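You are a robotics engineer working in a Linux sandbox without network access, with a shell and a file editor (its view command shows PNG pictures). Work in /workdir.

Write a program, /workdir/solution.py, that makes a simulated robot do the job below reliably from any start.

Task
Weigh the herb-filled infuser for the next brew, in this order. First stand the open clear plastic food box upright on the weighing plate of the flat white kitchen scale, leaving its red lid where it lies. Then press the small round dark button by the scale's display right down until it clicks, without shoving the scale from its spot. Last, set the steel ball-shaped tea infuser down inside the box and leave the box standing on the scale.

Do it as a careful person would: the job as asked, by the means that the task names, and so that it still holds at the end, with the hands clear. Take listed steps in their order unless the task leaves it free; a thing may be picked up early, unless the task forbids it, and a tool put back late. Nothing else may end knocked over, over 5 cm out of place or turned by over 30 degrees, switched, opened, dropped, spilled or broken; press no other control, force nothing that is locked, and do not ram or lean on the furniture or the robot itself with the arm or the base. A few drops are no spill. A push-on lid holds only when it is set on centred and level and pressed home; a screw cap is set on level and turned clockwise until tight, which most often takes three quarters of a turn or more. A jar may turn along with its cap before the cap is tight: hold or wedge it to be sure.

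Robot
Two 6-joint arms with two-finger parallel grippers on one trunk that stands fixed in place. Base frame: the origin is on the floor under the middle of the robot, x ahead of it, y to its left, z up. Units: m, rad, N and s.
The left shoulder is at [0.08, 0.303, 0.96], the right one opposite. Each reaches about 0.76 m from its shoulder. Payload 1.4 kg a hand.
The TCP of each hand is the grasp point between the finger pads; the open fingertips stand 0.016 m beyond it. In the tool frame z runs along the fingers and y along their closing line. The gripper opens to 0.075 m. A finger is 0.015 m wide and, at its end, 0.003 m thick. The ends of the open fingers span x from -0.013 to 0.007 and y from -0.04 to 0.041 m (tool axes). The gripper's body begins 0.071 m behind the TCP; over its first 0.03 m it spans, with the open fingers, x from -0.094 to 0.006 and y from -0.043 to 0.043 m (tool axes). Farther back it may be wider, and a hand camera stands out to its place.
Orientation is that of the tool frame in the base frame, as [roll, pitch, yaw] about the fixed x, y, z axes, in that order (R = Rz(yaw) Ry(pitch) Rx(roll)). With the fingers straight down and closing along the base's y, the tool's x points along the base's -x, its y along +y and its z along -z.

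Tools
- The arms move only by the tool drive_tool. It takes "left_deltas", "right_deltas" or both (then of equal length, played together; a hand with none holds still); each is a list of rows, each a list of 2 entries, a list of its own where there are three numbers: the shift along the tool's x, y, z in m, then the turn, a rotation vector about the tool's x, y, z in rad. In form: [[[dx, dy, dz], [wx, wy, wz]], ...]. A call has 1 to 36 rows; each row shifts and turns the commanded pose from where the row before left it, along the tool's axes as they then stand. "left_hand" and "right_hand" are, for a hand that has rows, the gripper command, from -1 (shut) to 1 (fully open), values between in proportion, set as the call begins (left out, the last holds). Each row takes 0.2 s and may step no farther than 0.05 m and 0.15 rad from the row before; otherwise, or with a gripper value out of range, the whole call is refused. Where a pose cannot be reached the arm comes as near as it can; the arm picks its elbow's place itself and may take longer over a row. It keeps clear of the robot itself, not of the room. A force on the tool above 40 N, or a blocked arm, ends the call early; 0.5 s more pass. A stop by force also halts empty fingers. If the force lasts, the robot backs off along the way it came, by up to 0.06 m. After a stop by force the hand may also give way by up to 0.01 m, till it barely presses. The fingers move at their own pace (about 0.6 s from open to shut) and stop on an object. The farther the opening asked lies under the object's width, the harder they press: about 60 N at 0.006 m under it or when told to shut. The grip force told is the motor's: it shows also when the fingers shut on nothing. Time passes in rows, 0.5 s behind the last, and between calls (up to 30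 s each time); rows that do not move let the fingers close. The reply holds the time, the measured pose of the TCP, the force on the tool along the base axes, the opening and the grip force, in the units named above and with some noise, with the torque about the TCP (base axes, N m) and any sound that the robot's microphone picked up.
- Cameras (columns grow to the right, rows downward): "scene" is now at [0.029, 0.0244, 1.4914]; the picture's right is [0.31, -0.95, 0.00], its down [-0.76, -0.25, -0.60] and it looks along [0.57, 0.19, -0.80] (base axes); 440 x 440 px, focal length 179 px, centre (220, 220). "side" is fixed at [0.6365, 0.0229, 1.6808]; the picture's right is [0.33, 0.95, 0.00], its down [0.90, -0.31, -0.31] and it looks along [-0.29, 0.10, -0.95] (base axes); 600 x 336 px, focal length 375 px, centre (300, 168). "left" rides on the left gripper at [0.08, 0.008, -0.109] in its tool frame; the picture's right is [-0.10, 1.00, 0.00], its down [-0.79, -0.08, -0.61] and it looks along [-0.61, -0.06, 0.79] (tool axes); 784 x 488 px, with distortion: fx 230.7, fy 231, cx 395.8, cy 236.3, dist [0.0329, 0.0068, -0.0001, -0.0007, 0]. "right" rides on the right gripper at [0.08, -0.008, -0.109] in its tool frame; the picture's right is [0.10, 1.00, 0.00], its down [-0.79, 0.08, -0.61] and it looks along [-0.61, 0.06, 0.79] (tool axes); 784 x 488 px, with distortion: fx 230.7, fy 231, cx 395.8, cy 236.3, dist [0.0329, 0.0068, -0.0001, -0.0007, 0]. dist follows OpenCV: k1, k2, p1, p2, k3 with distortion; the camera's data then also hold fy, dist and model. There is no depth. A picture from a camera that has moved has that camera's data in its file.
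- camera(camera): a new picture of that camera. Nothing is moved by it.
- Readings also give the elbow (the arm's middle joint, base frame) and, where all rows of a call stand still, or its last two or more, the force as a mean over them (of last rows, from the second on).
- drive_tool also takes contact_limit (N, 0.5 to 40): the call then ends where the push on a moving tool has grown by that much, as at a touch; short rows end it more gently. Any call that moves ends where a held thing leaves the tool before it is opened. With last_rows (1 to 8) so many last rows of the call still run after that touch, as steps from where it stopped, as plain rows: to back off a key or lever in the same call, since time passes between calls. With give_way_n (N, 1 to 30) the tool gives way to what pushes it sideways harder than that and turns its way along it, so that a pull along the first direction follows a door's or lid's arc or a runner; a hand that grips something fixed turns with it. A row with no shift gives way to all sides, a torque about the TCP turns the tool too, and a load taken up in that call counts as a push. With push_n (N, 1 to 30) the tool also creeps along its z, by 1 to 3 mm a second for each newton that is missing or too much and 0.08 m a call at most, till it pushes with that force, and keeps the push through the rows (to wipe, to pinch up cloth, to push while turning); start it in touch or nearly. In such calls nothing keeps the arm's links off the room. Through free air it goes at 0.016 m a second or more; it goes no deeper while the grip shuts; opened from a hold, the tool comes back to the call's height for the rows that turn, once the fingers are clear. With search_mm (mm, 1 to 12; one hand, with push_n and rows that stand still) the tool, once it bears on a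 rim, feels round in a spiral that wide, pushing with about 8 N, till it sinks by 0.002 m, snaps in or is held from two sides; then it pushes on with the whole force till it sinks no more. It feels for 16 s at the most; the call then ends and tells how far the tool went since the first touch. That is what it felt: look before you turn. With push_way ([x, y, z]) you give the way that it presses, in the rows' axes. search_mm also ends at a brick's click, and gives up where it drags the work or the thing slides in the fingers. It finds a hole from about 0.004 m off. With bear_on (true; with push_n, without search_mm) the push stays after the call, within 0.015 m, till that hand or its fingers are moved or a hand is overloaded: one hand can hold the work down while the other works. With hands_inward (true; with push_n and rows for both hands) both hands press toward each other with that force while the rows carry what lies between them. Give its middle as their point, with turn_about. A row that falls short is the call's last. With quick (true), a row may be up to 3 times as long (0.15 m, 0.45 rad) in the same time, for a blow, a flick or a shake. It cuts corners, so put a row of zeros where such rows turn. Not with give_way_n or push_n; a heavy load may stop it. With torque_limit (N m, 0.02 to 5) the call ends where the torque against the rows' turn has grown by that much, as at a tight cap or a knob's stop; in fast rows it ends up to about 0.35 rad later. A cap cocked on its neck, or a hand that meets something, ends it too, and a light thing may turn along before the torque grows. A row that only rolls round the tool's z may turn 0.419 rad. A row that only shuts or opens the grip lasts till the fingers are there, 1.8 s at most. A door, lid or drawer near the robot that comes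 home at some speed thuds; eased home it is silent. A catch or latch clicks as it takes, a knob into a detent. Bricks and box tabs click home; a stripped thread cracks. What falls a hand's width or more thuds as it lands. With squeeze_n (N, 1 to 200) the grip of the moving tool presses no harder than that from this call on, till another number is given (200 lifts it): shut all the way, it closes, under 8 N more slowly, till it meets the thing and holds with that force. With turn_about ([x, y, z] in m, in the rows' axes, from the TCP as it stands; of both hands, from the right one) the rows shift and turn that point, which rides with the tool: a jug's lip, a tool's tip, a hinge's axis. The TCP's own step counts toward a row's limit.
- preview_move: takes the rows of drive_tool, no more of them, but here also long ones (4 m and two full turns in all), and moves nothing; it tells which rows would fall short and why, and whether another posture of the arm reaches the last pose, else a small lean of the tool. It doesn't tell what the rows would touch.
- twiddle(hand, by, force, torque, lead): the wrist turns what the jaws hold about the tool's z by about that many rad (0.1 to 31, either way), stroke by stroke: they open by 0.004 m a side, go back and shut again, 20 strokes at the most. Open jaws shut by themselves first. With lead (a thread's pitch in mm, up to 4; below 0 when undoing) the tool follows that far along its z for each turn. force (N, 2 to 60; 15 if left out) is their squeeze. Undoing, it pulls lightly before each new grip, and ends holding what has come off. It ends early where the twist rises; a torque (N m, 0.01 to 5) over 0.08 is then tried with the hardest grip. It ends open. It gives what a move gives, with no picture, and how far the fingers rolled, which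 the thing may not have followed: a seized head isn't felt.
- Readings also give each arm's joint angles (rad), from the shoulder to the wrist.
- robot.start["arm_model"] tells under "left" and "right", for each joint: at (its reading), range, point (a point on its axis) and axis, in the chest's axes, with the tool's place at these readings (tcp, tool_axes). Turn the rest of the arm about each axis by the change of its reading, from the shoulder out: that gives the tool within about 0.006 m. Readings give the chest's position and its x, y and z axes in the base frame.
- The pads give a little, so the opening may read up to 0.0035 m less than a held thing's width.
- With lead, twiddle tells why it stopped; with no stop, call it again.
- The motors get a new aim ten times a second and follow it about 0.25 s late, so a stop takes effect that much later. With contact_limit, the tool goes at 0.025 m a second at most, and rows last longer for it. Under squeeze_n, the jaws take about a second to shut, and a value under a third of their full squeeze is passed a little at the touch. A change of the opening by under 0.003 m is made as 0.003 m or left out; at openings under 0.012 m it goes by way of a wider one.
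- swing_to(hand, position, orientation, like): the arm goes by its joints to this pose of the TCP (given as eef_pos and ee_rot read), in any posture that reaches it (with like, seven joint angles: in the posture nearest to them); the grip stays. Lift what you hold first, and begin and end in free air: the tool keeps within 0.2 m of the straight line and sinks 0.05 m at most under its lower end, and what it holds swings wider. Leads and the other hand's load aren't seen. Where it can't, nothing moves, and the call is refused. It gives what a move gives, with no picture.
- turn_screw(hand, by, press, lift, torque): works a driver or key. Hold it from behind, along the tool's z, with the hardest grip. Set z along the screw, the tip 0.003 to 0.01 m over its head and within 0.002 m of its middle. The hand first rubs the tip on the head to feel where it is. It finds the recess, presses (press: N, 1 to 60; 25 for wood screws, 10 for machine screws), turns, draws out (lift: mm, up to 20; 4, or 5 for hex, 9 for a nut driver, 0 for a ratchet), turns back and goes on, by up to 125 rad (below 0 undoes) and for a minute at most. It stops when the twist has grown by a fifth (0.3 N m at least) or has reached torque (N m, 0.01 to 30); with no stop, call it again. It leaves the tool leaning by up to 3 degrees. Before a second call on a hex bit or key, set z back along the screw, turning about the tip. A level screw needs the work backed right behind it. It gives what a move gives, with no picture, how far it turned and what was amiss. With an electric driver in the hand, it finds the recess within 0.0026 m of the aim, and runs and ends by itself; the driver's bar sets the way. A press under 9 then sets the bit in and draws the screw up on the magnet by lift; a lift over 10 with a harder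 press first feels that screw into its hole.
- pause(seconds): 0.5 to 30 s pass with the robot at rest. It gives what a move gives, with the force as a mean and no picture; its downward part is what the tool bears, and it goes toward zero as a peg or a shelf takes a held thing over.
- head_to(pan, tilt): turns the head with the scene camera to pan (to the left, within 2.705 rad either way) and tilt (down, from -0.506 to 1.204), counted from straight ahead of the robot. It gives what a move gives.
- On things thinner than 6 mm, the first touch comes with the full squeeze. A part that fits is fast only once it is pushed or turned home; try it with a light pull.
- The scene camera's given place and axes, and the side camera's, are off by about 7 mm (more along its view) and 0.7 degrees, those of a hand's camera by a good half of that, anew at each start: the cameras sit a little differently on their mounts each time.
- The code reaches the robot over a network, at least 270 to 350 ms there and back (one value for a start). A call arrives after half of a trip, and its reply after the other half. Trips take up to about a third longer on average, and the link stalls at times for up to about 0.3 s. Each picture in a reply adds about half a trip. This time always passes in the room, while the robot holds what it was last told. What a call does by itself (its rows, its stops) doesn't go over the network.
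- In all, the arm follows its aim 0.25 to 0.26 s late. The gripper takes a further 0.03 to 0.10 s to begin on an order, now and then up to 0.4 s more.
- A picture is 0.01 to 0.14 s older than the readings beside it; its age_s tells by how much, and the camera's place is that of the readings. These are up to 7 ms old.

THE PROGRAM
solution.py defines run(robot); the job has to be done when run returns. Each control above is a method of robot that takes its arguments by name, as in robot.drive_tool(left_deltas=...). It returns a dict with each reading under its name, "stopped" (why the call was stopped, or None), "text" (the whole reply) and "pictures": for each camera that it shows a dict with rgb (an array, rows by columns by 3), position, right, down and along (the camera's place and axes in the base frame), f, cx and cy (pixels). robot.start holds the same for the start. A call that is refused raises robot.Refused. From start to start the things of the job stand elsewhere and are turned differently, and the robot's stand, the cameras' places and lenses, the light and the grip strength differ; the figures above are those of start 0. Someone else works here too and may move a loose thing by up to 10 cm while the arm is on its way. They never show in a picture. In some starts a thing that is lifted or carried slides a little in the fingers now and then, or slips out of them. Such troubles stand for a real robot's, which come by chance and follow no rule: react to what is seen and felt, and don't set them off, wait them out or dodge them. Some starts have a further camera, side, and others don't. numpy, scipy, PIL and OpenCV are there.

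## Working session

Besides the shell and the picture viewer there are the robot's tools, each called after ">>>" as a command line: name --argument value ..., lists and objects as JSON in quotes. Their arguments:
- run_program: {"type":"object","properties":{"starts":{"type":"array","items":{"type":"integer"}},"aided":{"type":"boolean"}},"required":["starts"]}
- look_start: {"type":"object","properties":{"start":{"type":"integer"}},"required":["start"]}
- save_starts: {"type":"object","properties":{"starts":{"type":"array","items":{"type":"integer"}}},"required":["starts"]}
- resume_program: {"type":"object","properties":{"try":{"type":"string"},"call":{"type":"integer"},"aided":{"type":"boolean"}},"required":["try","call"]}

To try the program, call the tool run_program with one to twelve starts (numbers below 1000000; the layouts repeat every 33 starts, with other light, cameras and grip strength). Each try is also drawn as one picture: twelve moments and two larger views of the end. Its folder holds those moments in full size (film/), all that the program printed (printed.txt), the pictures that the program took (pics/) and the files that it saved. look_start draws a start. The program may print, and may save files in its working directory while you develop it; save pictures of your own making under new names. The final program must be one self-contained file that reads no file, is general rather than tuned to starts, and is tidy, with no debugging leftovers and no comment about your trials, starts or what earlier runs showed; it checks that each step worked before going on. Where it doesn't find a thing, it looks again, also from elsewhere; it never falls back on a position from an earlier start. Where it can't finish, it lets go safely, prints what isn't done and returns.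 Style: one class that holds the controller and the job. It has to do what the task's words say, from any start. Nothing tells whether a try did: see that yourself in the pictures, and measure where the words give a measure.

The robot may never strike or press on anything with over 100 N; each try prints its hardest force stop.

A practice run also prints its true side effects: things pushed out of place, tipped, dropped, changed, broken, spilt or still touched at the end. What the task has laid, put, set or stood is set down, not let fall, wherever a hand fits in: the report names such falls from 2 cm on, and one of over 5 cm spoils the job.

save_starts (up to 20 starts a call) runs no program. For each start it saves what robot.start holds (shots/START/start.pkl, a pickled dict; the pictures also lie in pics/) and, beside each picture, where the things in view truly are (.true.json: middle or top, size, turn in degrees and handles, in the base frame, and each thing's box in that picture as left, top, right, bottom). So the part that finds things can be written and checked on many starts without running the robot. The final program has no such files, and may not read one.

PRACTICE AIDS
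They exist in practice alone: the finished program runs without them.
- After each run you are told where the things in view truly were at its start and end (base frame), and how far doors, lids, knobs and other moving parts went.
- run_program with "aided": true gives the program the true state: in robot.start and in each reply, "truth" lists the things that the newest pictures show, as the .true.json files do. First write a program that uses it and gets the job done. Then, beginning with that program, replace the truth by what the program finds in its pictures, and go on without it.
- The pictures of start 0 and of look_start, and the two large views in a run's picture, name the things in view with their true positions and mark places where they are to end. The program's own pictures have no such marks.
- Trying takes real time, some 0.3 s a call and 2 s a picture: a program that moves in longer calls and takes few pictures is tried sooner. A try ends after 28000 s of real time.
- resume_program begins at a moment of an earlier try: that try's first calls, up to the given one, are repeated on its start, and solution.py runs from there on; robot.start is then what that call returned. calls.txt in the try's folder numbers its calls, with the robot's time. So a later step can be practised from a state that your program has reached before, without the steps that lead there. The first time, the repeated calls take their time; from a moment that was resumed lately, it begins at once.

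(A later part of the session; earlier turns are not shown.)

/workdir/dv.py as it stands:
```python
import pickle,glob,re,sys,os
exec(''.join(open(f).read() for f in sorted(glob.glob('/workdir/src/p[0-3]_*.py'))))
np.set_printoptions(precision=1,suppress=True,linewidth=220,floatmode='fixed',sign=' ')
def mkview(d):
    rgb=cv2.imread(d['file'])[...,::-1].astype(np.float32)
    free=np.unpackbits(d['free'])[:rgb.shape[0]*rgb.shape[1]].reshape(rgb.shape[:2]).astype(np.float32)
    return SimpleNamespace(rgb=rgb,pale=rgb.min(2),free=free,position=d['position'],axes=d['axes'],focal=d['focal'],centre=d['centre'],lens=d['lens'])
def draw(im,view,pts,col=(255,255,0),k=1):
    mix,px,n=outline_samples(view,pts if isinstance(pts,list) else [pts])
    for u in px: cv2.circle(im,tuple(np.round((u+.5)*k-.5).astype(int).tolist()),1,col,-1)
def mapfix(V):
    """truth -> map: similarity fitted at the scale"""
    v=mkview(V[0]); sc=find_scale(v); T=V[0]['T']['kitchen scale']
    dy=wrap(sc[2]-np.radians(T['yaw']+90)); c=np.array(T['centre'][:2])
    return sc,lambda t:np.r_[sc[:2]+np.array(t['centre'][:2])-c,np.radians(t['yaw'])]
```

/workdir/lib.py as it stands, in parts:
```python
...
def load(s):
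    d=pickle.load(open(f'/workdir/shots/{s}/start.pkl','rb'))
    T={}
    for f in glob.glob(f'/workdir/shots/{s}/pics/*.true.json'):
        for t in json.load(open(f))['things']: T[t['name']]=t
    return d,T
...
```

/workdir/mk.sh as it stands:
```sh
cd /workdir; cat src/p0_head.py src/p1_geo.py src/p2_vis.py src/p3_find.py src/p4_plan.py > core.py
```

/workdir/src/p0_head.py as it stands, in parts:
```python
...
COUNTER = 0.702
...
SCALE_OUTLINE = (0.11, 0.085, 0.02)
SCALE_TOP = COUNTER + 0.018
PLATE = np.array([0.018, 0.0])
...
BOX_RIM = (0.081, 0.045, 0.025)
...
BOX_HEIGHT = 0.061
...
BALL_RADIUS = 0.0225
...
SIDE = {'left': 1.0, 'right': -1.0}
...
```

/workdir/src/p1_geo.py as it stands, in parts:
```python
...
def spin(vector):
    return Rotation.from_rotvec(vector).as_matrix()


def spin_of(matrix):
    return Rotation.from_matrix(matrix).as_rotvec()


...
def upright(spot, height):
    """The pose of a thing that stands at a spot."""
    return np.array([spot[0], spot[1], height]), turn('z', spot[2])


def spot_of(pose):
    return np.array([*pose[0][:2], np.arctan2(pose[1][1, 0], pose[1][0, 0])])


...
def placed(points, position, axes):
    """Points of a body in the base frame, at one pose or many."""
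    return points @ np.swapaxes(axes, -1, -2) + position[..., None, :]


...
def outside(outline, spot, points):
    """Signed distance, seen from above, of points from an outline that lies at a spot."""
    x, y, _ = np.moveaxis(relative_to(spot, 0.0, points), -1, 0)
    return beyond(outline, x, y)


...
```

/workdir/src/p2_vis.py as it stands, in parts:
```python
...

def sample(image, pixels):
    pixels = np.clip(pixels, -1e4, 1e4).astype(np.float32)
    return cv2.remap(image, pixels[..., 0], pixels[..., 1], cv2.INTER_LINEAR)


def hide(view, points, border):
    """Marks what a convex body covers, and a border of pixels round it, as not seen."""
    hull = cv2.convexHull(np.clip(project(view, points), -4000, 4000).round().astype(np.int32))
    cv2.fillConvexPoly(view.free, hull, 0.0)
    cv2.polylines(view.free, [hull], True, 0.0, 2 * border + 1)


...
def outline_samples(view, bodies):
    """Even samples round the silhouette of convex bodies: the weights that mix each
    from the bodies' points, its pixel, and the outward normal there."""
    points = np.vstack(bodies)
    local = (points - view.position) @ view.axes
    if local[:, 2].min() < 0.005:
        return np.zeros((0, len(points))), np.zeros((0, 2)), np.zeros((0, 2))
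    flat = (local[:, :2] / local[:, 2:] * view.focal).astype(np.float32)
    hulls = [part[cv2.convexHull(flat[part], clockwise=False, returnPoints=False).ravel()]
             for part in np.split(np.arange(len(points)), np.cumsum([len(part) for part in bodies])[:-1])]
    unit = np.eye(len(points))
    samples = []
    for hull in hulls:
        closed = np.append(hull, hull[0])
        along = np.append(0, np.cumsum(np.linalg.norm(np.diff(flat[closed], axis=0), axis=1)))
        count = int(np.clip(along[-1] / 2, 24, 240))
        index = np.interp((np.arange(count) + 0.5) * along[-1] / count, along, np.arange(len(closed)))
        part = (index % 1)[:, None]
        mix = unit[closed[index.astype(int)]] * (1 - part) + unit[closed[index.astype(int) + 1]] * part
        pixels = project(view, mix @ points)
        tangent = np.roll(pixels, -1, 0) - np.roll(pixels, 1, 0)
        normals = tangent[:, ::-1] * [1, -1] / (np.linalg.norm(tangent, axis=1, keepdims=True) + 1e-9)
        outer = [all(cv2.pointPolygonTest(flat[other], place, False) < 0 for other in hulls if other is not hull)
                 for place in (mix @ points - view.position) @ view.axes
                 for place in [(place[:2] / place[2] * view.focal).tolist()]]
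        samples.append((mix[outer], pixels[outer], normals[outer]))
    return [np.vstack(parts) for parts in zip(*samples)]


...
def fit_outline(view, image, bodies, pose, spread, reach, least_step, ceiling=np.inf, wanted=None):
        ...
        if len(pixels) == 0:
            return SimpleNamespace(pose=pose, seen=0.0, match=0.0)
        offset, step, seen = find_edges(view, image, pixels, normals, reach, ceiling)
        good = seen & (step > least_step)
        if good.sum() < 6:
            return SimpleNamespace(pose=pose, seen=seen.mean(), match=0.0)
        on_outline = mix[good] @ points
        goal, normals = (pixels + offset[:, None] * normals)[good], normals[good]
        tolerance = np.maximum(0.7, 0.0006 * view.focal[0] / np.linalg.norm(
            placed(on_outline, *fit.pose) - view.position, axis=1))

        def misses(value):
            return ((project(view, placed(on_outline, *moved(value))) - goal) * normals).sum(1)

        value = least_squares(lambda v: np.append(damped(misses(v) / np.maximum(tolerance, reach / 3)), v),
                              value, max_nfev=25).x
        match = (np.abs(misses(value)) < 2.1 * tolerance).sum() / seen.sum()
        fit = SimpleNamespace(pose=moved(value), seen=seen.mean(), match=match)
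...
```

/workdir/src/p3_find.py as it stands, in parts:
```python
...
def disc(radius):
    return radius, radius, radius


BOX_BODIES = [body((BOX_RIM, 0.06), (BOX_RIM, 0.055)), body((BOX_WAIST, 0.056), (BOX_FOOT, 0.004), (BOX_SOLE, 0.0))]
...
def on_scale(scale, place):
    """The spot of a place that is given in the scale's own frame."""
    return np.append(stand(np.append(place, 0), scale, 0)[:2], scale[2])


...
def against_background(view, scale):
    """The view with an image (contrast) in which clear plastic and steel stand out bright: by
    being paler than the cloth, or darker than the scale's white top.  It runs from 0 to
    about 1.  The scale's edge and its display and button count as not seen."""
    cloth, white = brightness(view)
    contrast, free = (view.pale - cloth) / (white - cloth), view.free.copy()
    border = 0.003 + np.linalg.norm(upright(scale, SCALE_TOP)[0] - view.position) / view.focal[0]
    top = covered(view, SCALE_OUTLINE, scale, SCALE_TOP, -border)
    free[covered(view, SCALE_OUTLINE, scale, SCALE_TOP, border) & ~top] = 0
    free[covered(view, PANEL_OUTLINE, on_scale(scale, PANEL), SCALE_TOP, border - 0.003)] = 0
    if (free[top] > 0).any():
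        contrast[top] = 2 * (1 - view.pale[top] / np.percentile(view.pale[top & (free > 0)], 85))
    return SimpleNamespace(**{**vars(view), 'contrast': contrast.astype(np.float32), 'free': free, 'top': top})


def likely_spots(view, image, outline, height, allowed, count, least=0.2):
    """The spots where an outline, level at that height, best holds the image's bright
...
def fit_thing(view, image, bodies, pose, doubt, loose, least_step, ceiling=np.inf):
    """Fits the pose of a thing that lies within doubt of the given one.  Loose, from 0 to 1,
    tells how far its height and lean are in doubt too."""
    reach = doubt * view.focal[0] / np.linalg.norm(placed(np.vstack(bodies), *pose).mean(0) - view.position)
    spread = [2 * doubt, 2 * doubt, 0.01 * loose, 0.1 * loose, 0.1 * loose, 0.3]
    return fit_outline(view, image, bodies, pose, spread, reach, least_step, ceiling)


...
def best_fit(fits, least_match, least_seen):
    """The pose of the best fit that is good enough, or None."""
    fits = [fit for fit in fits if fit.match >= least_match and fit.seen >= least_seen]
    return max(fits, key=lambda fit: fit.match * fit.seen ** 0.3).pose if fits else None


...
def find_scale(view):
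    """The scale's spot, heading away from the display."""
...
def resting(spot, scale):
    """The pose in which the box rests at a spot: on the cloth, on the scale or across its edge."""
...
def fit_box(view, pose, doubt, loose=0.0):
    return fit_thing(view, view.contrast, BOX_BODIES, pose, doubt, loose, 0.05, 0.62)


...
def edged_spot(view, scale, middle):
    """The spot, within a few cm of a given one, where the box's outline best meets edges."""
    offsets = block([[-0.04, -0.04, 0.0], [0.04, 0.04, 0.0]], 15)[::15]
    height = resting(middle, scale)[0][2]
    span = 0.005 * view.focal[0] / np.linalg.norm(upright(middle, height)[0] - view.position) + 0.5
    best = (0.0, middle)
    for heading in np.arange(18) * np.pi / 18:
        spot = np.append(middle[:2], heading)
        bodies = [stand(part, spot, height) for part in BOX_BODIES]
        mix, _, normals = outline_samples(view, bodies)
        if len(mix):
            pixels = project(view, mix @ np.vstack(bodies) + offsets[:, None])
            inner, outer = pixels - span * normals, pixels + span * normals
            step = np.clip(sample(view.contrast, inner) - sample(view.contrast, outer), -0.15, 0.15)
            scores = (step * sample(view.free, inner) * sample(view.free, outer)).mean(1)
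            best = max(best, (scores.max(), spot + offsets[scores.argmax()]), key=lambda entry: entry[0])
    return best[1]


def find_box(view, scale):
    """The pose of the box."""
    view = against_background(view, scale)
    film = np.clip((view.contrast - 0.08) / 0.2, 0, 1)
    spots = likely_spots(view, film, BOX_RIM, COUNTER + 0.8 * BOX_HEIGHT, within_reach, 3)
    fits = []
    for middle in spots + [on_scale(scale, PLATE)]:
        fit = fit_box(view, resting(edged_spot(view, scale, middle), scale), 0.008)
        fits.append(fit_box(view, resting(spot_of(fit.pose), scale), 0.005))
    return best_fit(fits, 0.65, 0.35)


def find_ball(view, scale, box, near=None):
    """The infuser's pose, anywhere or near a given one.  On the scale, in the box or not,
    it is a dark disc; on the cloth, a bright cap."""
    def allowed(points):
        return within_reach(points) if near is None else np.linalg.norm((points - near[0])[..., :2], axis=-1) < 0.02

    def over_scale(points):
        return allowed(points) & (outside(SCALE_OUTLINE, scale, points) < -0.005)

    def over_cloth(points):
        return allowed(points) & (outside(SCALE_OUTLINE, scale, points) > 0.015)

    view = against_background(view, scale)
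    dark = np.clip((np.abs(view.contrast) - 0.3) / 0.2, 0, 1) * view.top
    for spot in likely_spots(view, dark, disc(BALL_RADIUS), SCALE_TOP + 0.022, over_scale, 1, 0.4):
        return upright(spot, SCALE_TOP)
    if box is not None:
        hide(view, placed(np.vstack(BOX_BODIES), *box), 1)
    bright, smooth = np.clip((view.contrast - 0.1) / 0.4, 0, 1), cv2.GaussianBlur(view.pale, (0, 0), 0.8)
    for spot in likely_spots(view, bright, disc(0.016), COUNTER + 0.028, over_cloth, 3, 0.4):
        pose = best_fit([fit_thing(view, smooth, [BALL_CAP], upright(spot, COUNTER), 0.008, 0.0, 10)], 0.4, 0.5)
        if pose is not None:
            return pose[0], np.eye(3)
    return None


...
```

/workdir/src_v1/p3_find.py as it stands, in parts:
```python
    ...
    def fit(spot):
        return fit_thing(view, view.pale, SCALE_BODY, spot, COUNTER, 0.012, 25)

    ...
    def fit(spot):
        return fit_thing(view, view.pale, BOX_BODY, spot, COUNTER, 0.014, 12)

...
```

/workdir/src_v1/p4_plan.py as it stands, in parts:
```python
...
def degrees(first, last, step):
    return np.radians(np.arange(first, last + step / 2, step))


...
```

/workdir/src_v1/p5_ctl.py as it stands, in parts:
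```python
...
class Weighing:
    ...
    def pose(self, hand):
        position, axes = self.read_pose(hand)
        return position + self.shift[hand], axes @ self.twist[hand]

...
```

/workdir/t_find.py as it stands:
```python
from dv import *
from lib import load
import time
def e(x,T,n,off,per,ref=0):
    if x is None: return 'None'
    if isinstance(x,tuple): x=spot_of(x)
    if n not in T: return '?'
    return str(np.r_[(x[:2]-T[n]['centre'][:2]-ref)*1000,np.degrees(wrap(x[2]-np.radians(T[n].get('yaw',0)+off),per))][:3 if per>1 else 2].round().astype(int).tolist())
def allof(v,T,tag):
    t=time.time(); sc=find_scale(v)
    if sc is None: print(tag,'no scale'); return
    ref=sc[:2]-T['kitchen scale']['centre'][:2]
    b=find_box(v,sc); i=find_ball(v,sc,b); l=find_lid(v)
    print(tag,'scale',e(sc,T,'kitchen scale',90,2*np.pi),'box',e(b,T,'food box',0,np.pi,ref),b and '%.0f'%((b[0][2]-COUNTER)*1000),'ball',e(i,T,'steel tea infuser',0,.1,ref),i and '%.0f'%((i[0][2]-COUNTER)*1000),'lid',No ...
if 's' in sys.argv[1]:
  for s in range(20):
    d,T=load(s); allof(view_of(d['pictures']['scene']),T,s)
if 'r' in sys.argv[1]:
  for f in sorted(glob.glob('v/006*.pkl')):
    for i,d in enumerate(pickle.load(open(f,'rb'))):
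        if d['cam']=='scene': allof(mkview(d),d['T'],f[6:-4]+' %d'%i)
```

View /workdir/v/a.png

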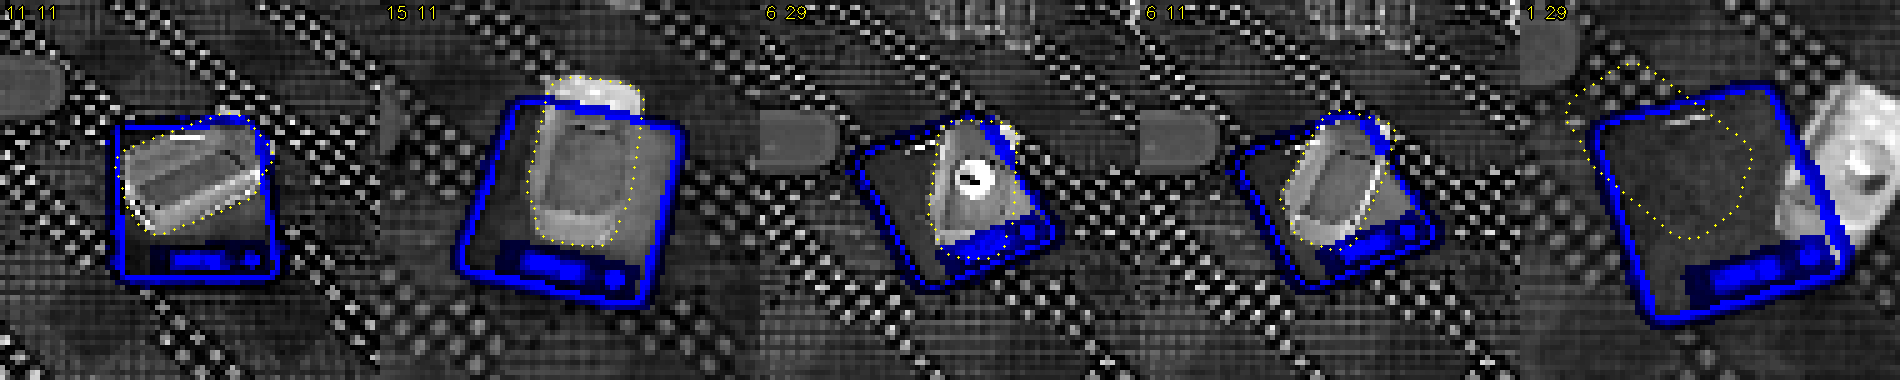

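```bash
cd /workdir; python3 - <<'EOF'
s=open('src/p3_find.py').read()
s=s.replace('''def find_box(view, scale):''','''def film_share(view, pose):
    """How much of the box's silhouette at this pose looks like clear plastic."""
    without = SimpleNamespace(**{**vars(view), 'free': view.free.copy()})
    hide(without, placed(BOX_BODIES[1], *pose), 0)
    inside = view.contrast[view.free > without.free]
    return np.mean((inside > 0.07) & (inside < 0.65)) if len(inside) else 0.0


def find_box(view, scale):''')
s=s.replace("    return best_fit(fits, 0.65, 0.35)","    return best_fit([fit for fit in fits if film_share(view, fit.pose) > 0.7], 0.65, 0.2)")
open('src/p3_find.py','w').write(s)
EOF
cat > t_v.py <<'EOF'
from dv import *
for f in sorted(glob.glob('v/006*.pkl')):
  V=pickle.load(open(f,'rb'))
  for idx,d in enumerate(V):
    if d['cam']!='scene': continue
    v=mkview(d); sc=find_scale(v); a=against_background(v,sc)
    film = np.clip((a.contrast - 0.08) / 0.2, 0, 1); o=[]
    for m in likely_spots(a, film, BOX_RIM, COUNTER + 0.8 * BOX_HEIGHT, within_reach, 3)+[on_scale(sc,PLATE)]:
        e=edged_spot(a,sc,m); f1=fit_box(a,resting(e,sc),.008); f2=fit_box(a,resting(spot_of(f1.pose),sc),.005)
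        o.append('(%.2f %.2f) s%.2f m%.2f f%.2f'%(*f2.pose[0][:2],f2.seen,f2.match,film_share(a,f2.pose)))
    dark = np.clip((np.abs(a.contrast) - 0.3) / 0.2, 0, 1) * a.top
    sco=max([t for t in np.arange(0,1,.05) if likely_spots(a,dark,disc(BALL_RADIUS),SCALE_TOP+.022,lambda p:outside(SCALE_OUTLINE,sc,p)<-.005,1,t)])
    print(f[11:-4],idx,' | '.join(o),'ball %.2f'%sco)
EOF
python3 t_v.py
```

```text
1 0 (0.57 0.23) s1.00 m1.00 f0.91 | (0.57 0.23) s1.00 m1.00 f0.91 | (0.82 -0.35) s1.00 m0.64 f0.55 | (0.64 0.01) s0.90 m0.32 f0.18 ball 0.10
1 11 (0.82 -0.35) s1.00 m0.72 f0.54 | (0.82 -0.35) s1.00 m0.68 f0.53 | (0.82 -0.35) s1.00 m0.74 f0.55 | (0.61 0.05) s0.72 m1.00 f0.96 ball 0.15
1 29 (0.59 -0.06) s0.74 m0.97 f0.92 | (0.82 -0.35) s1.00 m0.62 f0.55 | (0.82 -0.35) s1.00 m0.62 f0.55 | (0.61 0.09) s0.77 m0.32 f0.13 ball 0.25
11 0 (0.48 0.15) s0.96 m1.00 f0.84 | (0.48 0.15) s0.96 m1.00 f0.84 | (0.48 0.15) s0.96 m1.00 f0.84 | (0.63 -0.11) s0.53 m0.17 f0.07 ball 0.25
11 11 (0.34 -0.45) s0.96 m0.42 f0.92 | (0.36 -0.53) s1.00 m0.47 f0.76 | (0.34 -0.45) s0.96 m0.42 f0.92 | (0.65 -0.08) s0.30 m1.00 f0.89 ball 0.35
11 29 (0.65 -0.08) s0.30 m0.92 f0.83 | (0.65 -0.08) s0.30 m0.92 f0.83 | (0.65 -0.08) s0.30 m0.92 f0.83 | (0.65 -0.08) s0.30 m0.92 f0.83 ball 0.60
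15 0 (0.45 0.23) s0.92 m0.98 f0.89 | (0.83 -0.42) s1.00 m0.77 f0.50 | (0.83 -0.42) s1.00 m0.74 f0.51 | (0.72 -0.02) s0.82 m0.28 f0.10 ball 0.10
15 11 (0.83 -0.42) s1.00 m0.77 f0.51 | (0.83 -0.42) s1.00 m0.77 f0.51 | (0.83 -0.42) s1.00 m0.77 f0.51 | (0.70 -0.06) s0.77 m0.81 f0.98 ball 0.25
15 29 (0.83 -0.42) s1.00 m0.77 f0.49 | (0.83 -0.42) s1.00 m0.77 f0.49 | (0.70 -0.06) s0.77 m0.75 f0.90 | (0.70 -0.06) s0.77 m0.70 f0.90 ball 0.55
3 0 (0.66 0.24) s1.00 m0.94 f0.92 | (0.66 0.24) s1.00 m0.94 f0.92 | (0.66 0.24) s1.00 m0.94 f0.92 | (0.63 -0.13) s0.76 m0.32 f0.17 ball 0.15
3 11 (0.36 -0.49) s0.98 m0.48 f0.90 | (0.36 -0.49) s0.98 m0.48 f0.90 | (0.36 0.43) s0.96 m0.45 f0.85 | (0.61 -0.11) s0.58 m0.97 f0.92 ball 0.20
3 29 (0.61 -0.11) s0.58 m1.00 f0.85 | (0.61 -0.11) s0.58 m1.00 f0.85 | (0.36 -0.49) s0.98 m0.45 f0.91 | (0.61 -0.11) s0.58 m1.00 f0.85 ball 0.65
6 0 (0.80 -0.34) s1.00 m0.77 f0.45 | (0.55 0.32) s1.00 m0.98 f0.82 | (0.76 -0.32) s1.00 m0.61 f0.36 | (0.66 0.02) s0.56 m0.30 f0.33 ball 0.20
6 11 (0.80 -0.34) s1.00 m0.77 f0.43 | (0.80 -0.34) s1.00 m0.72 f0.44 | (0.80 -0.34) s1.00 m0.74 f0.43 | (0.66 0.03) s0.45 m1.00 f0.93 ball 0.45
6 29 (0.80 -0.34) s1.00 m0.74 f0.45 | (0.80 -0.34) s1.00 m0.74 f0.45 | (0.65 0.01) s0.33 m0.85 f0.85 | (0.65 0.01) s0.29 m0.82 f0.85 ball 0.70
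9 0 (0.60 0.27) s1.00 m0.98 f0.87 | (0.60 0.27) s1.00 m0.98 f0.87 | (0.60 0.27) s1.00 m0.98 f0.87 | (0.64 0.05) s0.72 m0.33 f0.13 ball 0.20
9 11 (0.34 -0.41) s1.00 m0.37 f0.99 | (0.34 -0.40) s1.00 m0.36 f0.99 | (0.37 -0.50) s0.98 m0.43 f0.77 | (0.58 0.04) s0.39 m1.00 f0.89 ball 0.15
9 29 (0.34 -0.41) s1.00 m0.36 f0.99 | (0.34 -0.41) s1.00 m0.36 f0.99 | (0.84 -0.37) s1.00 m0.60 f0.39 | (0.58 0.04) s0.39 m0.95 f0.90 ball 0.20
```

```bash
cd /workdir; cat > t_v.py <<'EOF'
from dv import *
R={}
for f in sorted(glob.glob('v/006*.pkl')):
  V=pickle.load(open(f,'rb'))
  for idx,d in enumerate(V):
    if d['cam']!='scene': continue
    v=mkview(d); sc=find_scale(v); a=against_background(v,sc)
    inb=idx>20 and f[11:-4] not in ('1','9')
    for name,lo,w,k in [('a',.3,.2,0),('b',.4,.15,0),('c',.35,.15,3),('d',.4,.15,3),('e',.45,.15,3),('f',.4,.15,5)]:
      dark = np.clip((a.contrast - lo) / w, 0, 1) * a.top*a.free
      if k:
        K=cv2.getStructuringElement(cv2.MORPH_ELLIPSE,(k,k)); dark=cv2.morphologyEx(cv2.morphologyEx(dark,cv2.MORPH_CLOSE,K),cv2.MORPH_OPEN,K)
      lo_,hi_=0,1
      for _ in range(6):
        t=(lo_+hi_)/2
        if likely_spots(a,dark,disc(BALL_RADIUS),SCALE_TOP+.022,lambda p:outside(SCALE_OUTLINE,sc,p)<-.015,1,t): lo_=t
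        else: hi_=t
      R.setdefault((name,inb),[]).append(round(lo_,2))
for k in sorted(R): print(k,sorted(R[k])[-8:])
EOF
python3 t_v.py
```

```text
('a', False) [0.19, 0.2, 0.23, 0.25, 0.28, 0.28, 0.38, 0.47]
('a', True) [0.5, 0.5, 0.59, 0.61]
('b', False) [0.14, 0.16, 0.16, 0.16, 0.19, 0.27, 0.28, 0.31]
('b', True) [0.5, 0.52, 0.64, 0.64]
('c', False) [0, 0.02, 0.05, 0.06, 0.09, 0.11, 0.25, 0.38]
('c', True) [0.56, 0.64, 0.7, 0.8]
('d', False) [0, 0, 0, 0.02, 0.03, 0.05, 0.06, 0.2]
('d', True) [0.59, 0.62, 0.67, 0.75]
('e', False) [0, 0, 0, 0, 0, 0, 0, 0.08]
('e', True) [0.53, 0.62, 0.67, 0.7]
('f', False) [0, 0, 0, 0, 0.03, 0.14, 0.16, 0.2]
('f', True) [0.73, 0.77, 0.84, 0.84]
```

```bash
cd /workdir; python3 - <<'EOF'
s=open('src/p3_find.py').read()
s=s.replace('''    dark = np.clip((np.abs(view.contrast) - 0.3) / 0.2, 0, 1) * view.top
    for spot in likely_spots(view, dark, disc(BALL_RADIUS), SCALE_TOP + 0.022, over_scale, 1, 0.4):''','''    dark = np.clip((view.contrast - 0.45) / 0.15, 0, 1) * view.top * view.free
    size = 2 * max(1, round(0.005 * pixels_per_metre(view, upright(scale, SCALE_TOP)[0]))) + 1
    for operation in (cv2.MORPH_CLOSE, cv2.MORPH_OPEN):
        dark = cv2.morphologyEx(dark, operation, cv2.getStructuringElement(cv2.MORPH_ELLIPSE, (size, size)))
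    for spot in likely_spots(view, dark, disc(BALL_RADIUS), SCALE_TOP + 0.022, over_scale, 1, 0.3):''')
s=s.replace("0.003 + np.linalg.norm(upright(scale, SCALE_TOP)[0] - view.position) / view.focal[0]","0.003 + 1 / pixels_per_metre(view, upright(scale, SCALE_TOP)[0])")
s=s.replace("doubt * view.focal[0] / np.linalg.norm(placed(np.vstack(bodies), *pose).mean(0) - view.position)","doubt * pixels_per_metre(view, placed(np.vstack(bodies), *pose).mean(0))")
s=s.replace("0.005 * view.focal[0] / np.linalg.norm(upright(middle, height)[0] - view.position) + 0.5","0.005 * pixels_per_metre(view, upright(middle, height)[0]) + 0.5")
open('src/p3_find.py','w').write(s)
s=open('src/p2_vis.py').read()
s=s.replace('''def sample(image''','''def pixels_per_metre(view, points):
    return view.focal[0] / np.linalg.norm(points - view.position, axis=-1)


def sample(image''')
s=s.replace('''np.maximum(0.7, 0.0006 * view.focal[0] / np.linalg.norm(
            placed(on_outline, *fit.pose) - view.position, axis=1))''','''np.maximum(0.7, 0.0006 * pixels_per_metre(view, placed(on_outline, *fit.pose)))''')
s=s.replace('''        outer = [all(cv2.pointPolygonTest(flat[other], place, False) < 0 for other in hulls if other is not hull)
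                 for place in (mix @ points - view.position) @ view.axes
                 for place in [(place[:2] / place[2] * view.focal).tolist()]]
''','''        outer = [all(cv2.pointPolygonTest(flat[other], place, False) < 0 for other in hulls if other is not hull)
                 for place in flatten(mix @ local).tolist()]
''')
s=s.replace('''    flat = (local[:, :2] / local[:, 2:] * view.focal).astype(np.float32)
''','''
    def flatten(local):
        return (local[:, :2] / local[:, 2:] * view.focal).astype(np.float32)

    flat = flatten(local)
''')
open('src/p2_vis.py','w').write(s)
EOF
python3 t_find.py r | cut -c1-110; cat > t_servo2.py <<'EOF'
from dv import *
for run in ['006_start3','006_start11','006_start9']:
    st,L=pickle.load(open(f'runs/{run}/log.pkl','rb'))
    P=lambda o,h:(np.array(o[h+'_eef_pos']),Rotation.from_euler('xyz',o[h+'_ee_rot']).as_matrix())
    cmd={h:P(st,h) for h in SIDE}; out=[]
    for n,(name,k,o) in enumerate(L):
        for h in SIDE:
            if h+'_deltas' in k:
                p,R=cmd[h]
                for d,w in k[h+'_deltas']: p=p+R@d; R=R@spin(w)
                cmd[h]=(p,R); m=P(o,h)
                if o['stopped']: cmd[h]=m; out.append('stop'); continue
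                if n%2==0: out.append('%s%d %s %s'%(h[0],n,((m[0]-p)*1000).round().astype(int).tolist(),np.degrees(spin_of(m[1]@R.T)).round(1).tolist()))
    print(run,' | '.join(out))
print(st['pictures']['left'])
EOF
python3 t_servo2.py
```

```text
start1 0 scale [-6, 12, 0] box [1, 0, -1] -0 ball [2, -2] 0 lid [747, 261, 90] 0.7
start1 11 scale [-6, 11, 0] box [-1, -2, 3] 18 ball [2, -1] 0 lid [747, 261, 90] 0.7
start1 29 scale [-6, 12, 0] box [-2, 6, 2] 13 ball [-279, -466] 0 lid [747, 261, 90] 0.7
start11 0 scale [-4, -1, 0] box [4, 0, 0] -0 ball [-1, -1] 0 lid [801, 147, 90] 0.7
start11 11 scale [-4, -2, 0] box [-4, 2, -3] 18 ball [-1, -1] 0 lid [795, 147, 90] 0.7
start11 29 scale [-4, -1, 0] box [-6, 0, -2] 18 ball [-6, -5] 18 lid [795, 147, 100] 0.7
start15 0 scale [6, -3, 0] box [2, 2, -1] -0 ball [2, -1] 0 lid [765, 195, 80] 0.7
start15 11 scale [6, -3, 0] box [1, -3, 1] 18 ball [2, -2] 0 lid [765, 195, 80] 0.7
start15 29 scale [6, -3, 0] box [0, -3, 1] 18 ball [-5, -3] 18 lid [765, 195, 80] 0.6
start3 0 scale [22, 0, 0] box [-2, 2, 1] -0 ball [4, -3] 0 lid [831, 153, 90] 0.7
start3 11 scale [22, 0, 0] box [-4, -1, 2] 18 ball [4, -4] 0 lid [831, 153, 90] 0.7
start3 29 scale [21, 0, 0] box [-5, -1, 2] 18 ball [2, -6] 18 lid [831, 153, 90] 0.7
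start6 0 scale [-14, 12, 1] box [2, -5, 0] -0 ball [8, 0] 0 lid [735, 255, 90] 0.7
start6 11 scale [-14, 12, 1] box [-2, -5, 0] 18 ball [8, 0] 0 lid [735, 255, 90] 0.7
start6 29 scale [-14, 11, 1] box [-3, -3, 3] 18 ball [0, -5] 18 lid [735, 255, 90] 0.7
start9 0 scale [-6, 17, 1] box [0, 4, 2] -0 ball [2, 0] 0 lid [801, 219, 80] 0.7
start9 11 scale [-6, 17, 1] box [-2, -3, 1] 18 ball [2, -1] 0 lid [801, 219, 80] 0.8
start9 29 scale [-6, 17, 1] box [-2, -3, 1] 18 ball [2, -2] 0 lid [801, 219, 80] 0.7
006_start3 l0 [-1, 0, 0] [0.4, -0.1, -0.8] | l6 [0, 0, 5] [0.0, -0.1, -0.2] | l8 [-3, 3, -16] [0.0, 1.4, 0.1] | l10 [-2, 2, -2] [-0.1, 0.1, 0.2] | l12 [1, 3, 7] [-0.1, -0.5, -0.2] | l14 [-1, 1, 2] [-0.1, 0.1, 0.2] | l16 [-1, 0, -4] [0.4, 0.4, -0.0] | l28 [-2, 4, -3] [0.6, 1.4, 0.4] | l30 [-2, 3, 1] [0.3, 1.1, 0.3] | l32 [1, 2, 5] [-0.1, 0.3, 0.4] | l34 [2, 1, 7] [-0.2, -0.2, 0.2] | l36 [-1, 3, -13] [0.5, 0.8, 0.2] | l38 [-1, 3, -13] [0.5, 0.8, 0.1] | r44 [1, 0, 4] [0.2, -0.5, -0.0] | r48 [3, -1, 5] [-0.2, -0.6, -0.0] | r50 [4, 0, 7] [0.0, -0.8, 0.0] | r52 [3, 0, 6] [0.2, -0.8, 0.0] | r54 [3, 0, 8] [0.2, -0.7, 0.0] | r56 [3, 0, 11] [0.2, -0.7, 0.0] | r58 [3, 0, 15] [0.2, -0.7, 0.0] | r60 [3, 0, 19] [0.2, -0.7, 0.0] | r62 [-3, -2, -8] [-0.3, 0.8, 0.1] | r66 [1, 1, 5] [0.4, -0.2, -0.0] | r70 [-4, 0, -8] [0.5, 0.9, 0.0] | r72 [1, 1, 6] [0.0, -0.1, 0.2] | r74 [5, 0, 8] [-0.2, -1.1, -0.0] | r84 [1, 1, 5] [-0.2, -0.5, 0.1] | r86 [0, 0, 1] [-0.3, -0.0, 0.1] | r88 [-1, 0, 3] [-0.4, 0.3, 0.2] | r90 [1, 0, 3] [0.0, -0.1, 0.0] | r92 [1, 2, 0] [0.4, -0.1, -0.0]
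006_start11 l0 [2, 2, -1] [0.2, -0.0, -0.5] | l6 [-1, -1, 5] [-0.8, 0.2, 0.2] | l8 [-1, -1, 5] [-0.9, -0.3, 0.2] | l10 [1, 0, 5] [-0.7, -0.1, 0.3] | l20 [-2, 1, -4] [0.2, 1.2, 0.4] | l24 [-2, 1, -6] [0.4, 1.4, 0.1] | l26 [-2, 1, 0] [0.2, 1.1, 0.2] | l28 [-2, 0, 4] [0.0, 0.8, 0.1] | l30 [1, -1, 6] [-0.3, -0.0, 0.2] | l32 [-2, 1, -13] [0.3, 0.8, 0.3] | l34 [-3, 2, -16] [0.4, 1.0, 0.2] | r40 [2, 0, 5] [0.4, -0.5, 0.2] | r44 [3, 2, 8] [0.1, -0.9, -0.1] | r48 [3, 3, 7] [0.2, -0.9, 0.1] | r50 [3, 3, 8] [0.3, -0.9, 0.1] | r52 [3, 3, 8] [0.2, -1.0, -0.1] | r54 [4, 3, 11] [0.4, -1.0, -0.1] | r56 [3, 3, 14] [0.3, -0.9, -0.0] | r58 [4, 2, 17] [0.3, -0.9, -0.0] | r60 [4, 3, 20] [0.3, -0.9, -0.0] | r62 [4, 3, 24] [0.3, -0.9, -0.0] | r64 [-3, 0, -9] [-0.2, 0.8, -0.0] | r68 [3, 2, 2] [0.1, -0.3, 0.3] | r72 [2, 2, -1] [-0.1, 0.2, 0.2] | r74 [3, 0, 6] [-0.3, -0.5, 0.4] | r84 [0, -1, 2] [-0.3, -0.4, 0.1] | r86 [2, -1, 8] [-0.1, -0.5, 0.2] | r88 [-1, -1, 3] [-0.3, 0.2, 0.1] | r92 [0, -2, 3] [0.0, 0.1, -0.1] | r94 [1, -2, 2] [0.0, -0.2, -0.0] | r96 [1, -1, 2] [0.1, -0.1, 0.0] | r98 [-1, -2, -14] [-0.3, 1.0, 0.0] | r100 [3, 0, -2] [0.0, -0.1, 0.2]
006_start9 l0 [3, 1, -1] [-0.1, 0.3, -0.5] | l6 [-2, 3, 4] [0.3, -0.1, 0.5] | l8 [3, 2, 6] [0.1, -1.2, 0.3] | l10 [0, 1, 0] [-0.2, 0.1, -0.3] | l12 [-1, 1, -7] [-0.0, 0.7, -0.0] | l14 [-4, 1, -10] [0.1, 1.2, 0.2] | l16 [3, 0, 6] [0.1, -0.8, 0.0] | l18 [5, 0, 6] [-0.1, -1.0, -0.1] | l20 [-8, 0, -13] [0.1, 1.8, 0.0] | l22 [-2, 3, 0] [-0.0, 0.5, -0.0] | l24 [0, 3, 3] [0.1, -0.1, 0.1] | l28 [-1, 4, 3] [0.5, 0.1, 0.3] | l30 [0, 3, 5] [0.5, -0.0, 0.3] | l32 [1, 3, 10] [0.3, -0.6, 0.3] | l34 [2, 4, 10] [0.3, -0.6, 0.5] | l36 [0, 3, -7] [0.7, 0.4, 0.2] | l38 [1, 3, -4] [0.5, 0.1, 0.2] | r44 [0, 3, 2] [0.1, -0.5, -0.2] | r48 [3, 2, 7] [0.3, -0.9, 0.3] | r50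 [-1, 1, 4] [-0.0, -0.1, 0.4] | r52 [-2, 1, 2] [-0.1, 0.4, 0.4] | r54 [1, 1, 5] [-0.0, -0.1, 0.3] | r56 [2, 3, 8] [0.2, -0.5, 0.3] | r58 [1, 3, 9] [0.1, -0.3, 0.3] | r60 [2, 2, 12] [0.2, -0.5, 0.2] | r62 [2, 2, 16] [0.2, -0.3, 0.2] | r64 [2, 3, 19] [0.2, -0.5, 0.3] | r66 [2, 2, 22] [0.2, -0.5, 0.3] | r68 [-3, -2, -7] [-0.4, 0.7, 0.3] | r72 [3, 2, 7] [0.2, -0.8, -0.1] | r74 [3, 2, 9] [0.3, -0.9, 0.1] | r76 [1, 2, 5] [0.1, -0.0, 0.3] | r78 [1, 2, -1] [-0.1, -0.1, 0.2] | r88 [2, -1, 8] [0.1, -0.8, -0.3] | r90 [2, 0, 8] [0.3, -0.3, -0.1] | r92 [0, 0, 3] [0.3, 0.1, -0.2] | r96 [1, 0, 8] [0.3, -0.4, -0.2] | r98 [2, -1, 8] [0.3, -0.5, -0.3] | r100 [-3, -4, -15] [-0.6, 0.9, -0.0] | r102 [1, 1, -1] [-0.3, 0.0, -0.2]
{'position': array([ 0.2,  0.6,  1.1]), 'right': array([ 0.1,  1.0,  0.0]), 'down': array([ 0.8, -0.1,  0.6]), 'along': array([ 0.6, -0.0, -0.8]), 'f': 230.7, 'cx': 395.8, 'cy': 236.3, 'fy': 231.0, 'dist': array([ 0.0,  0.0, -0.0, -0.0,  0.0]), 'model': 'radial', 'age_s': 0.045}
```

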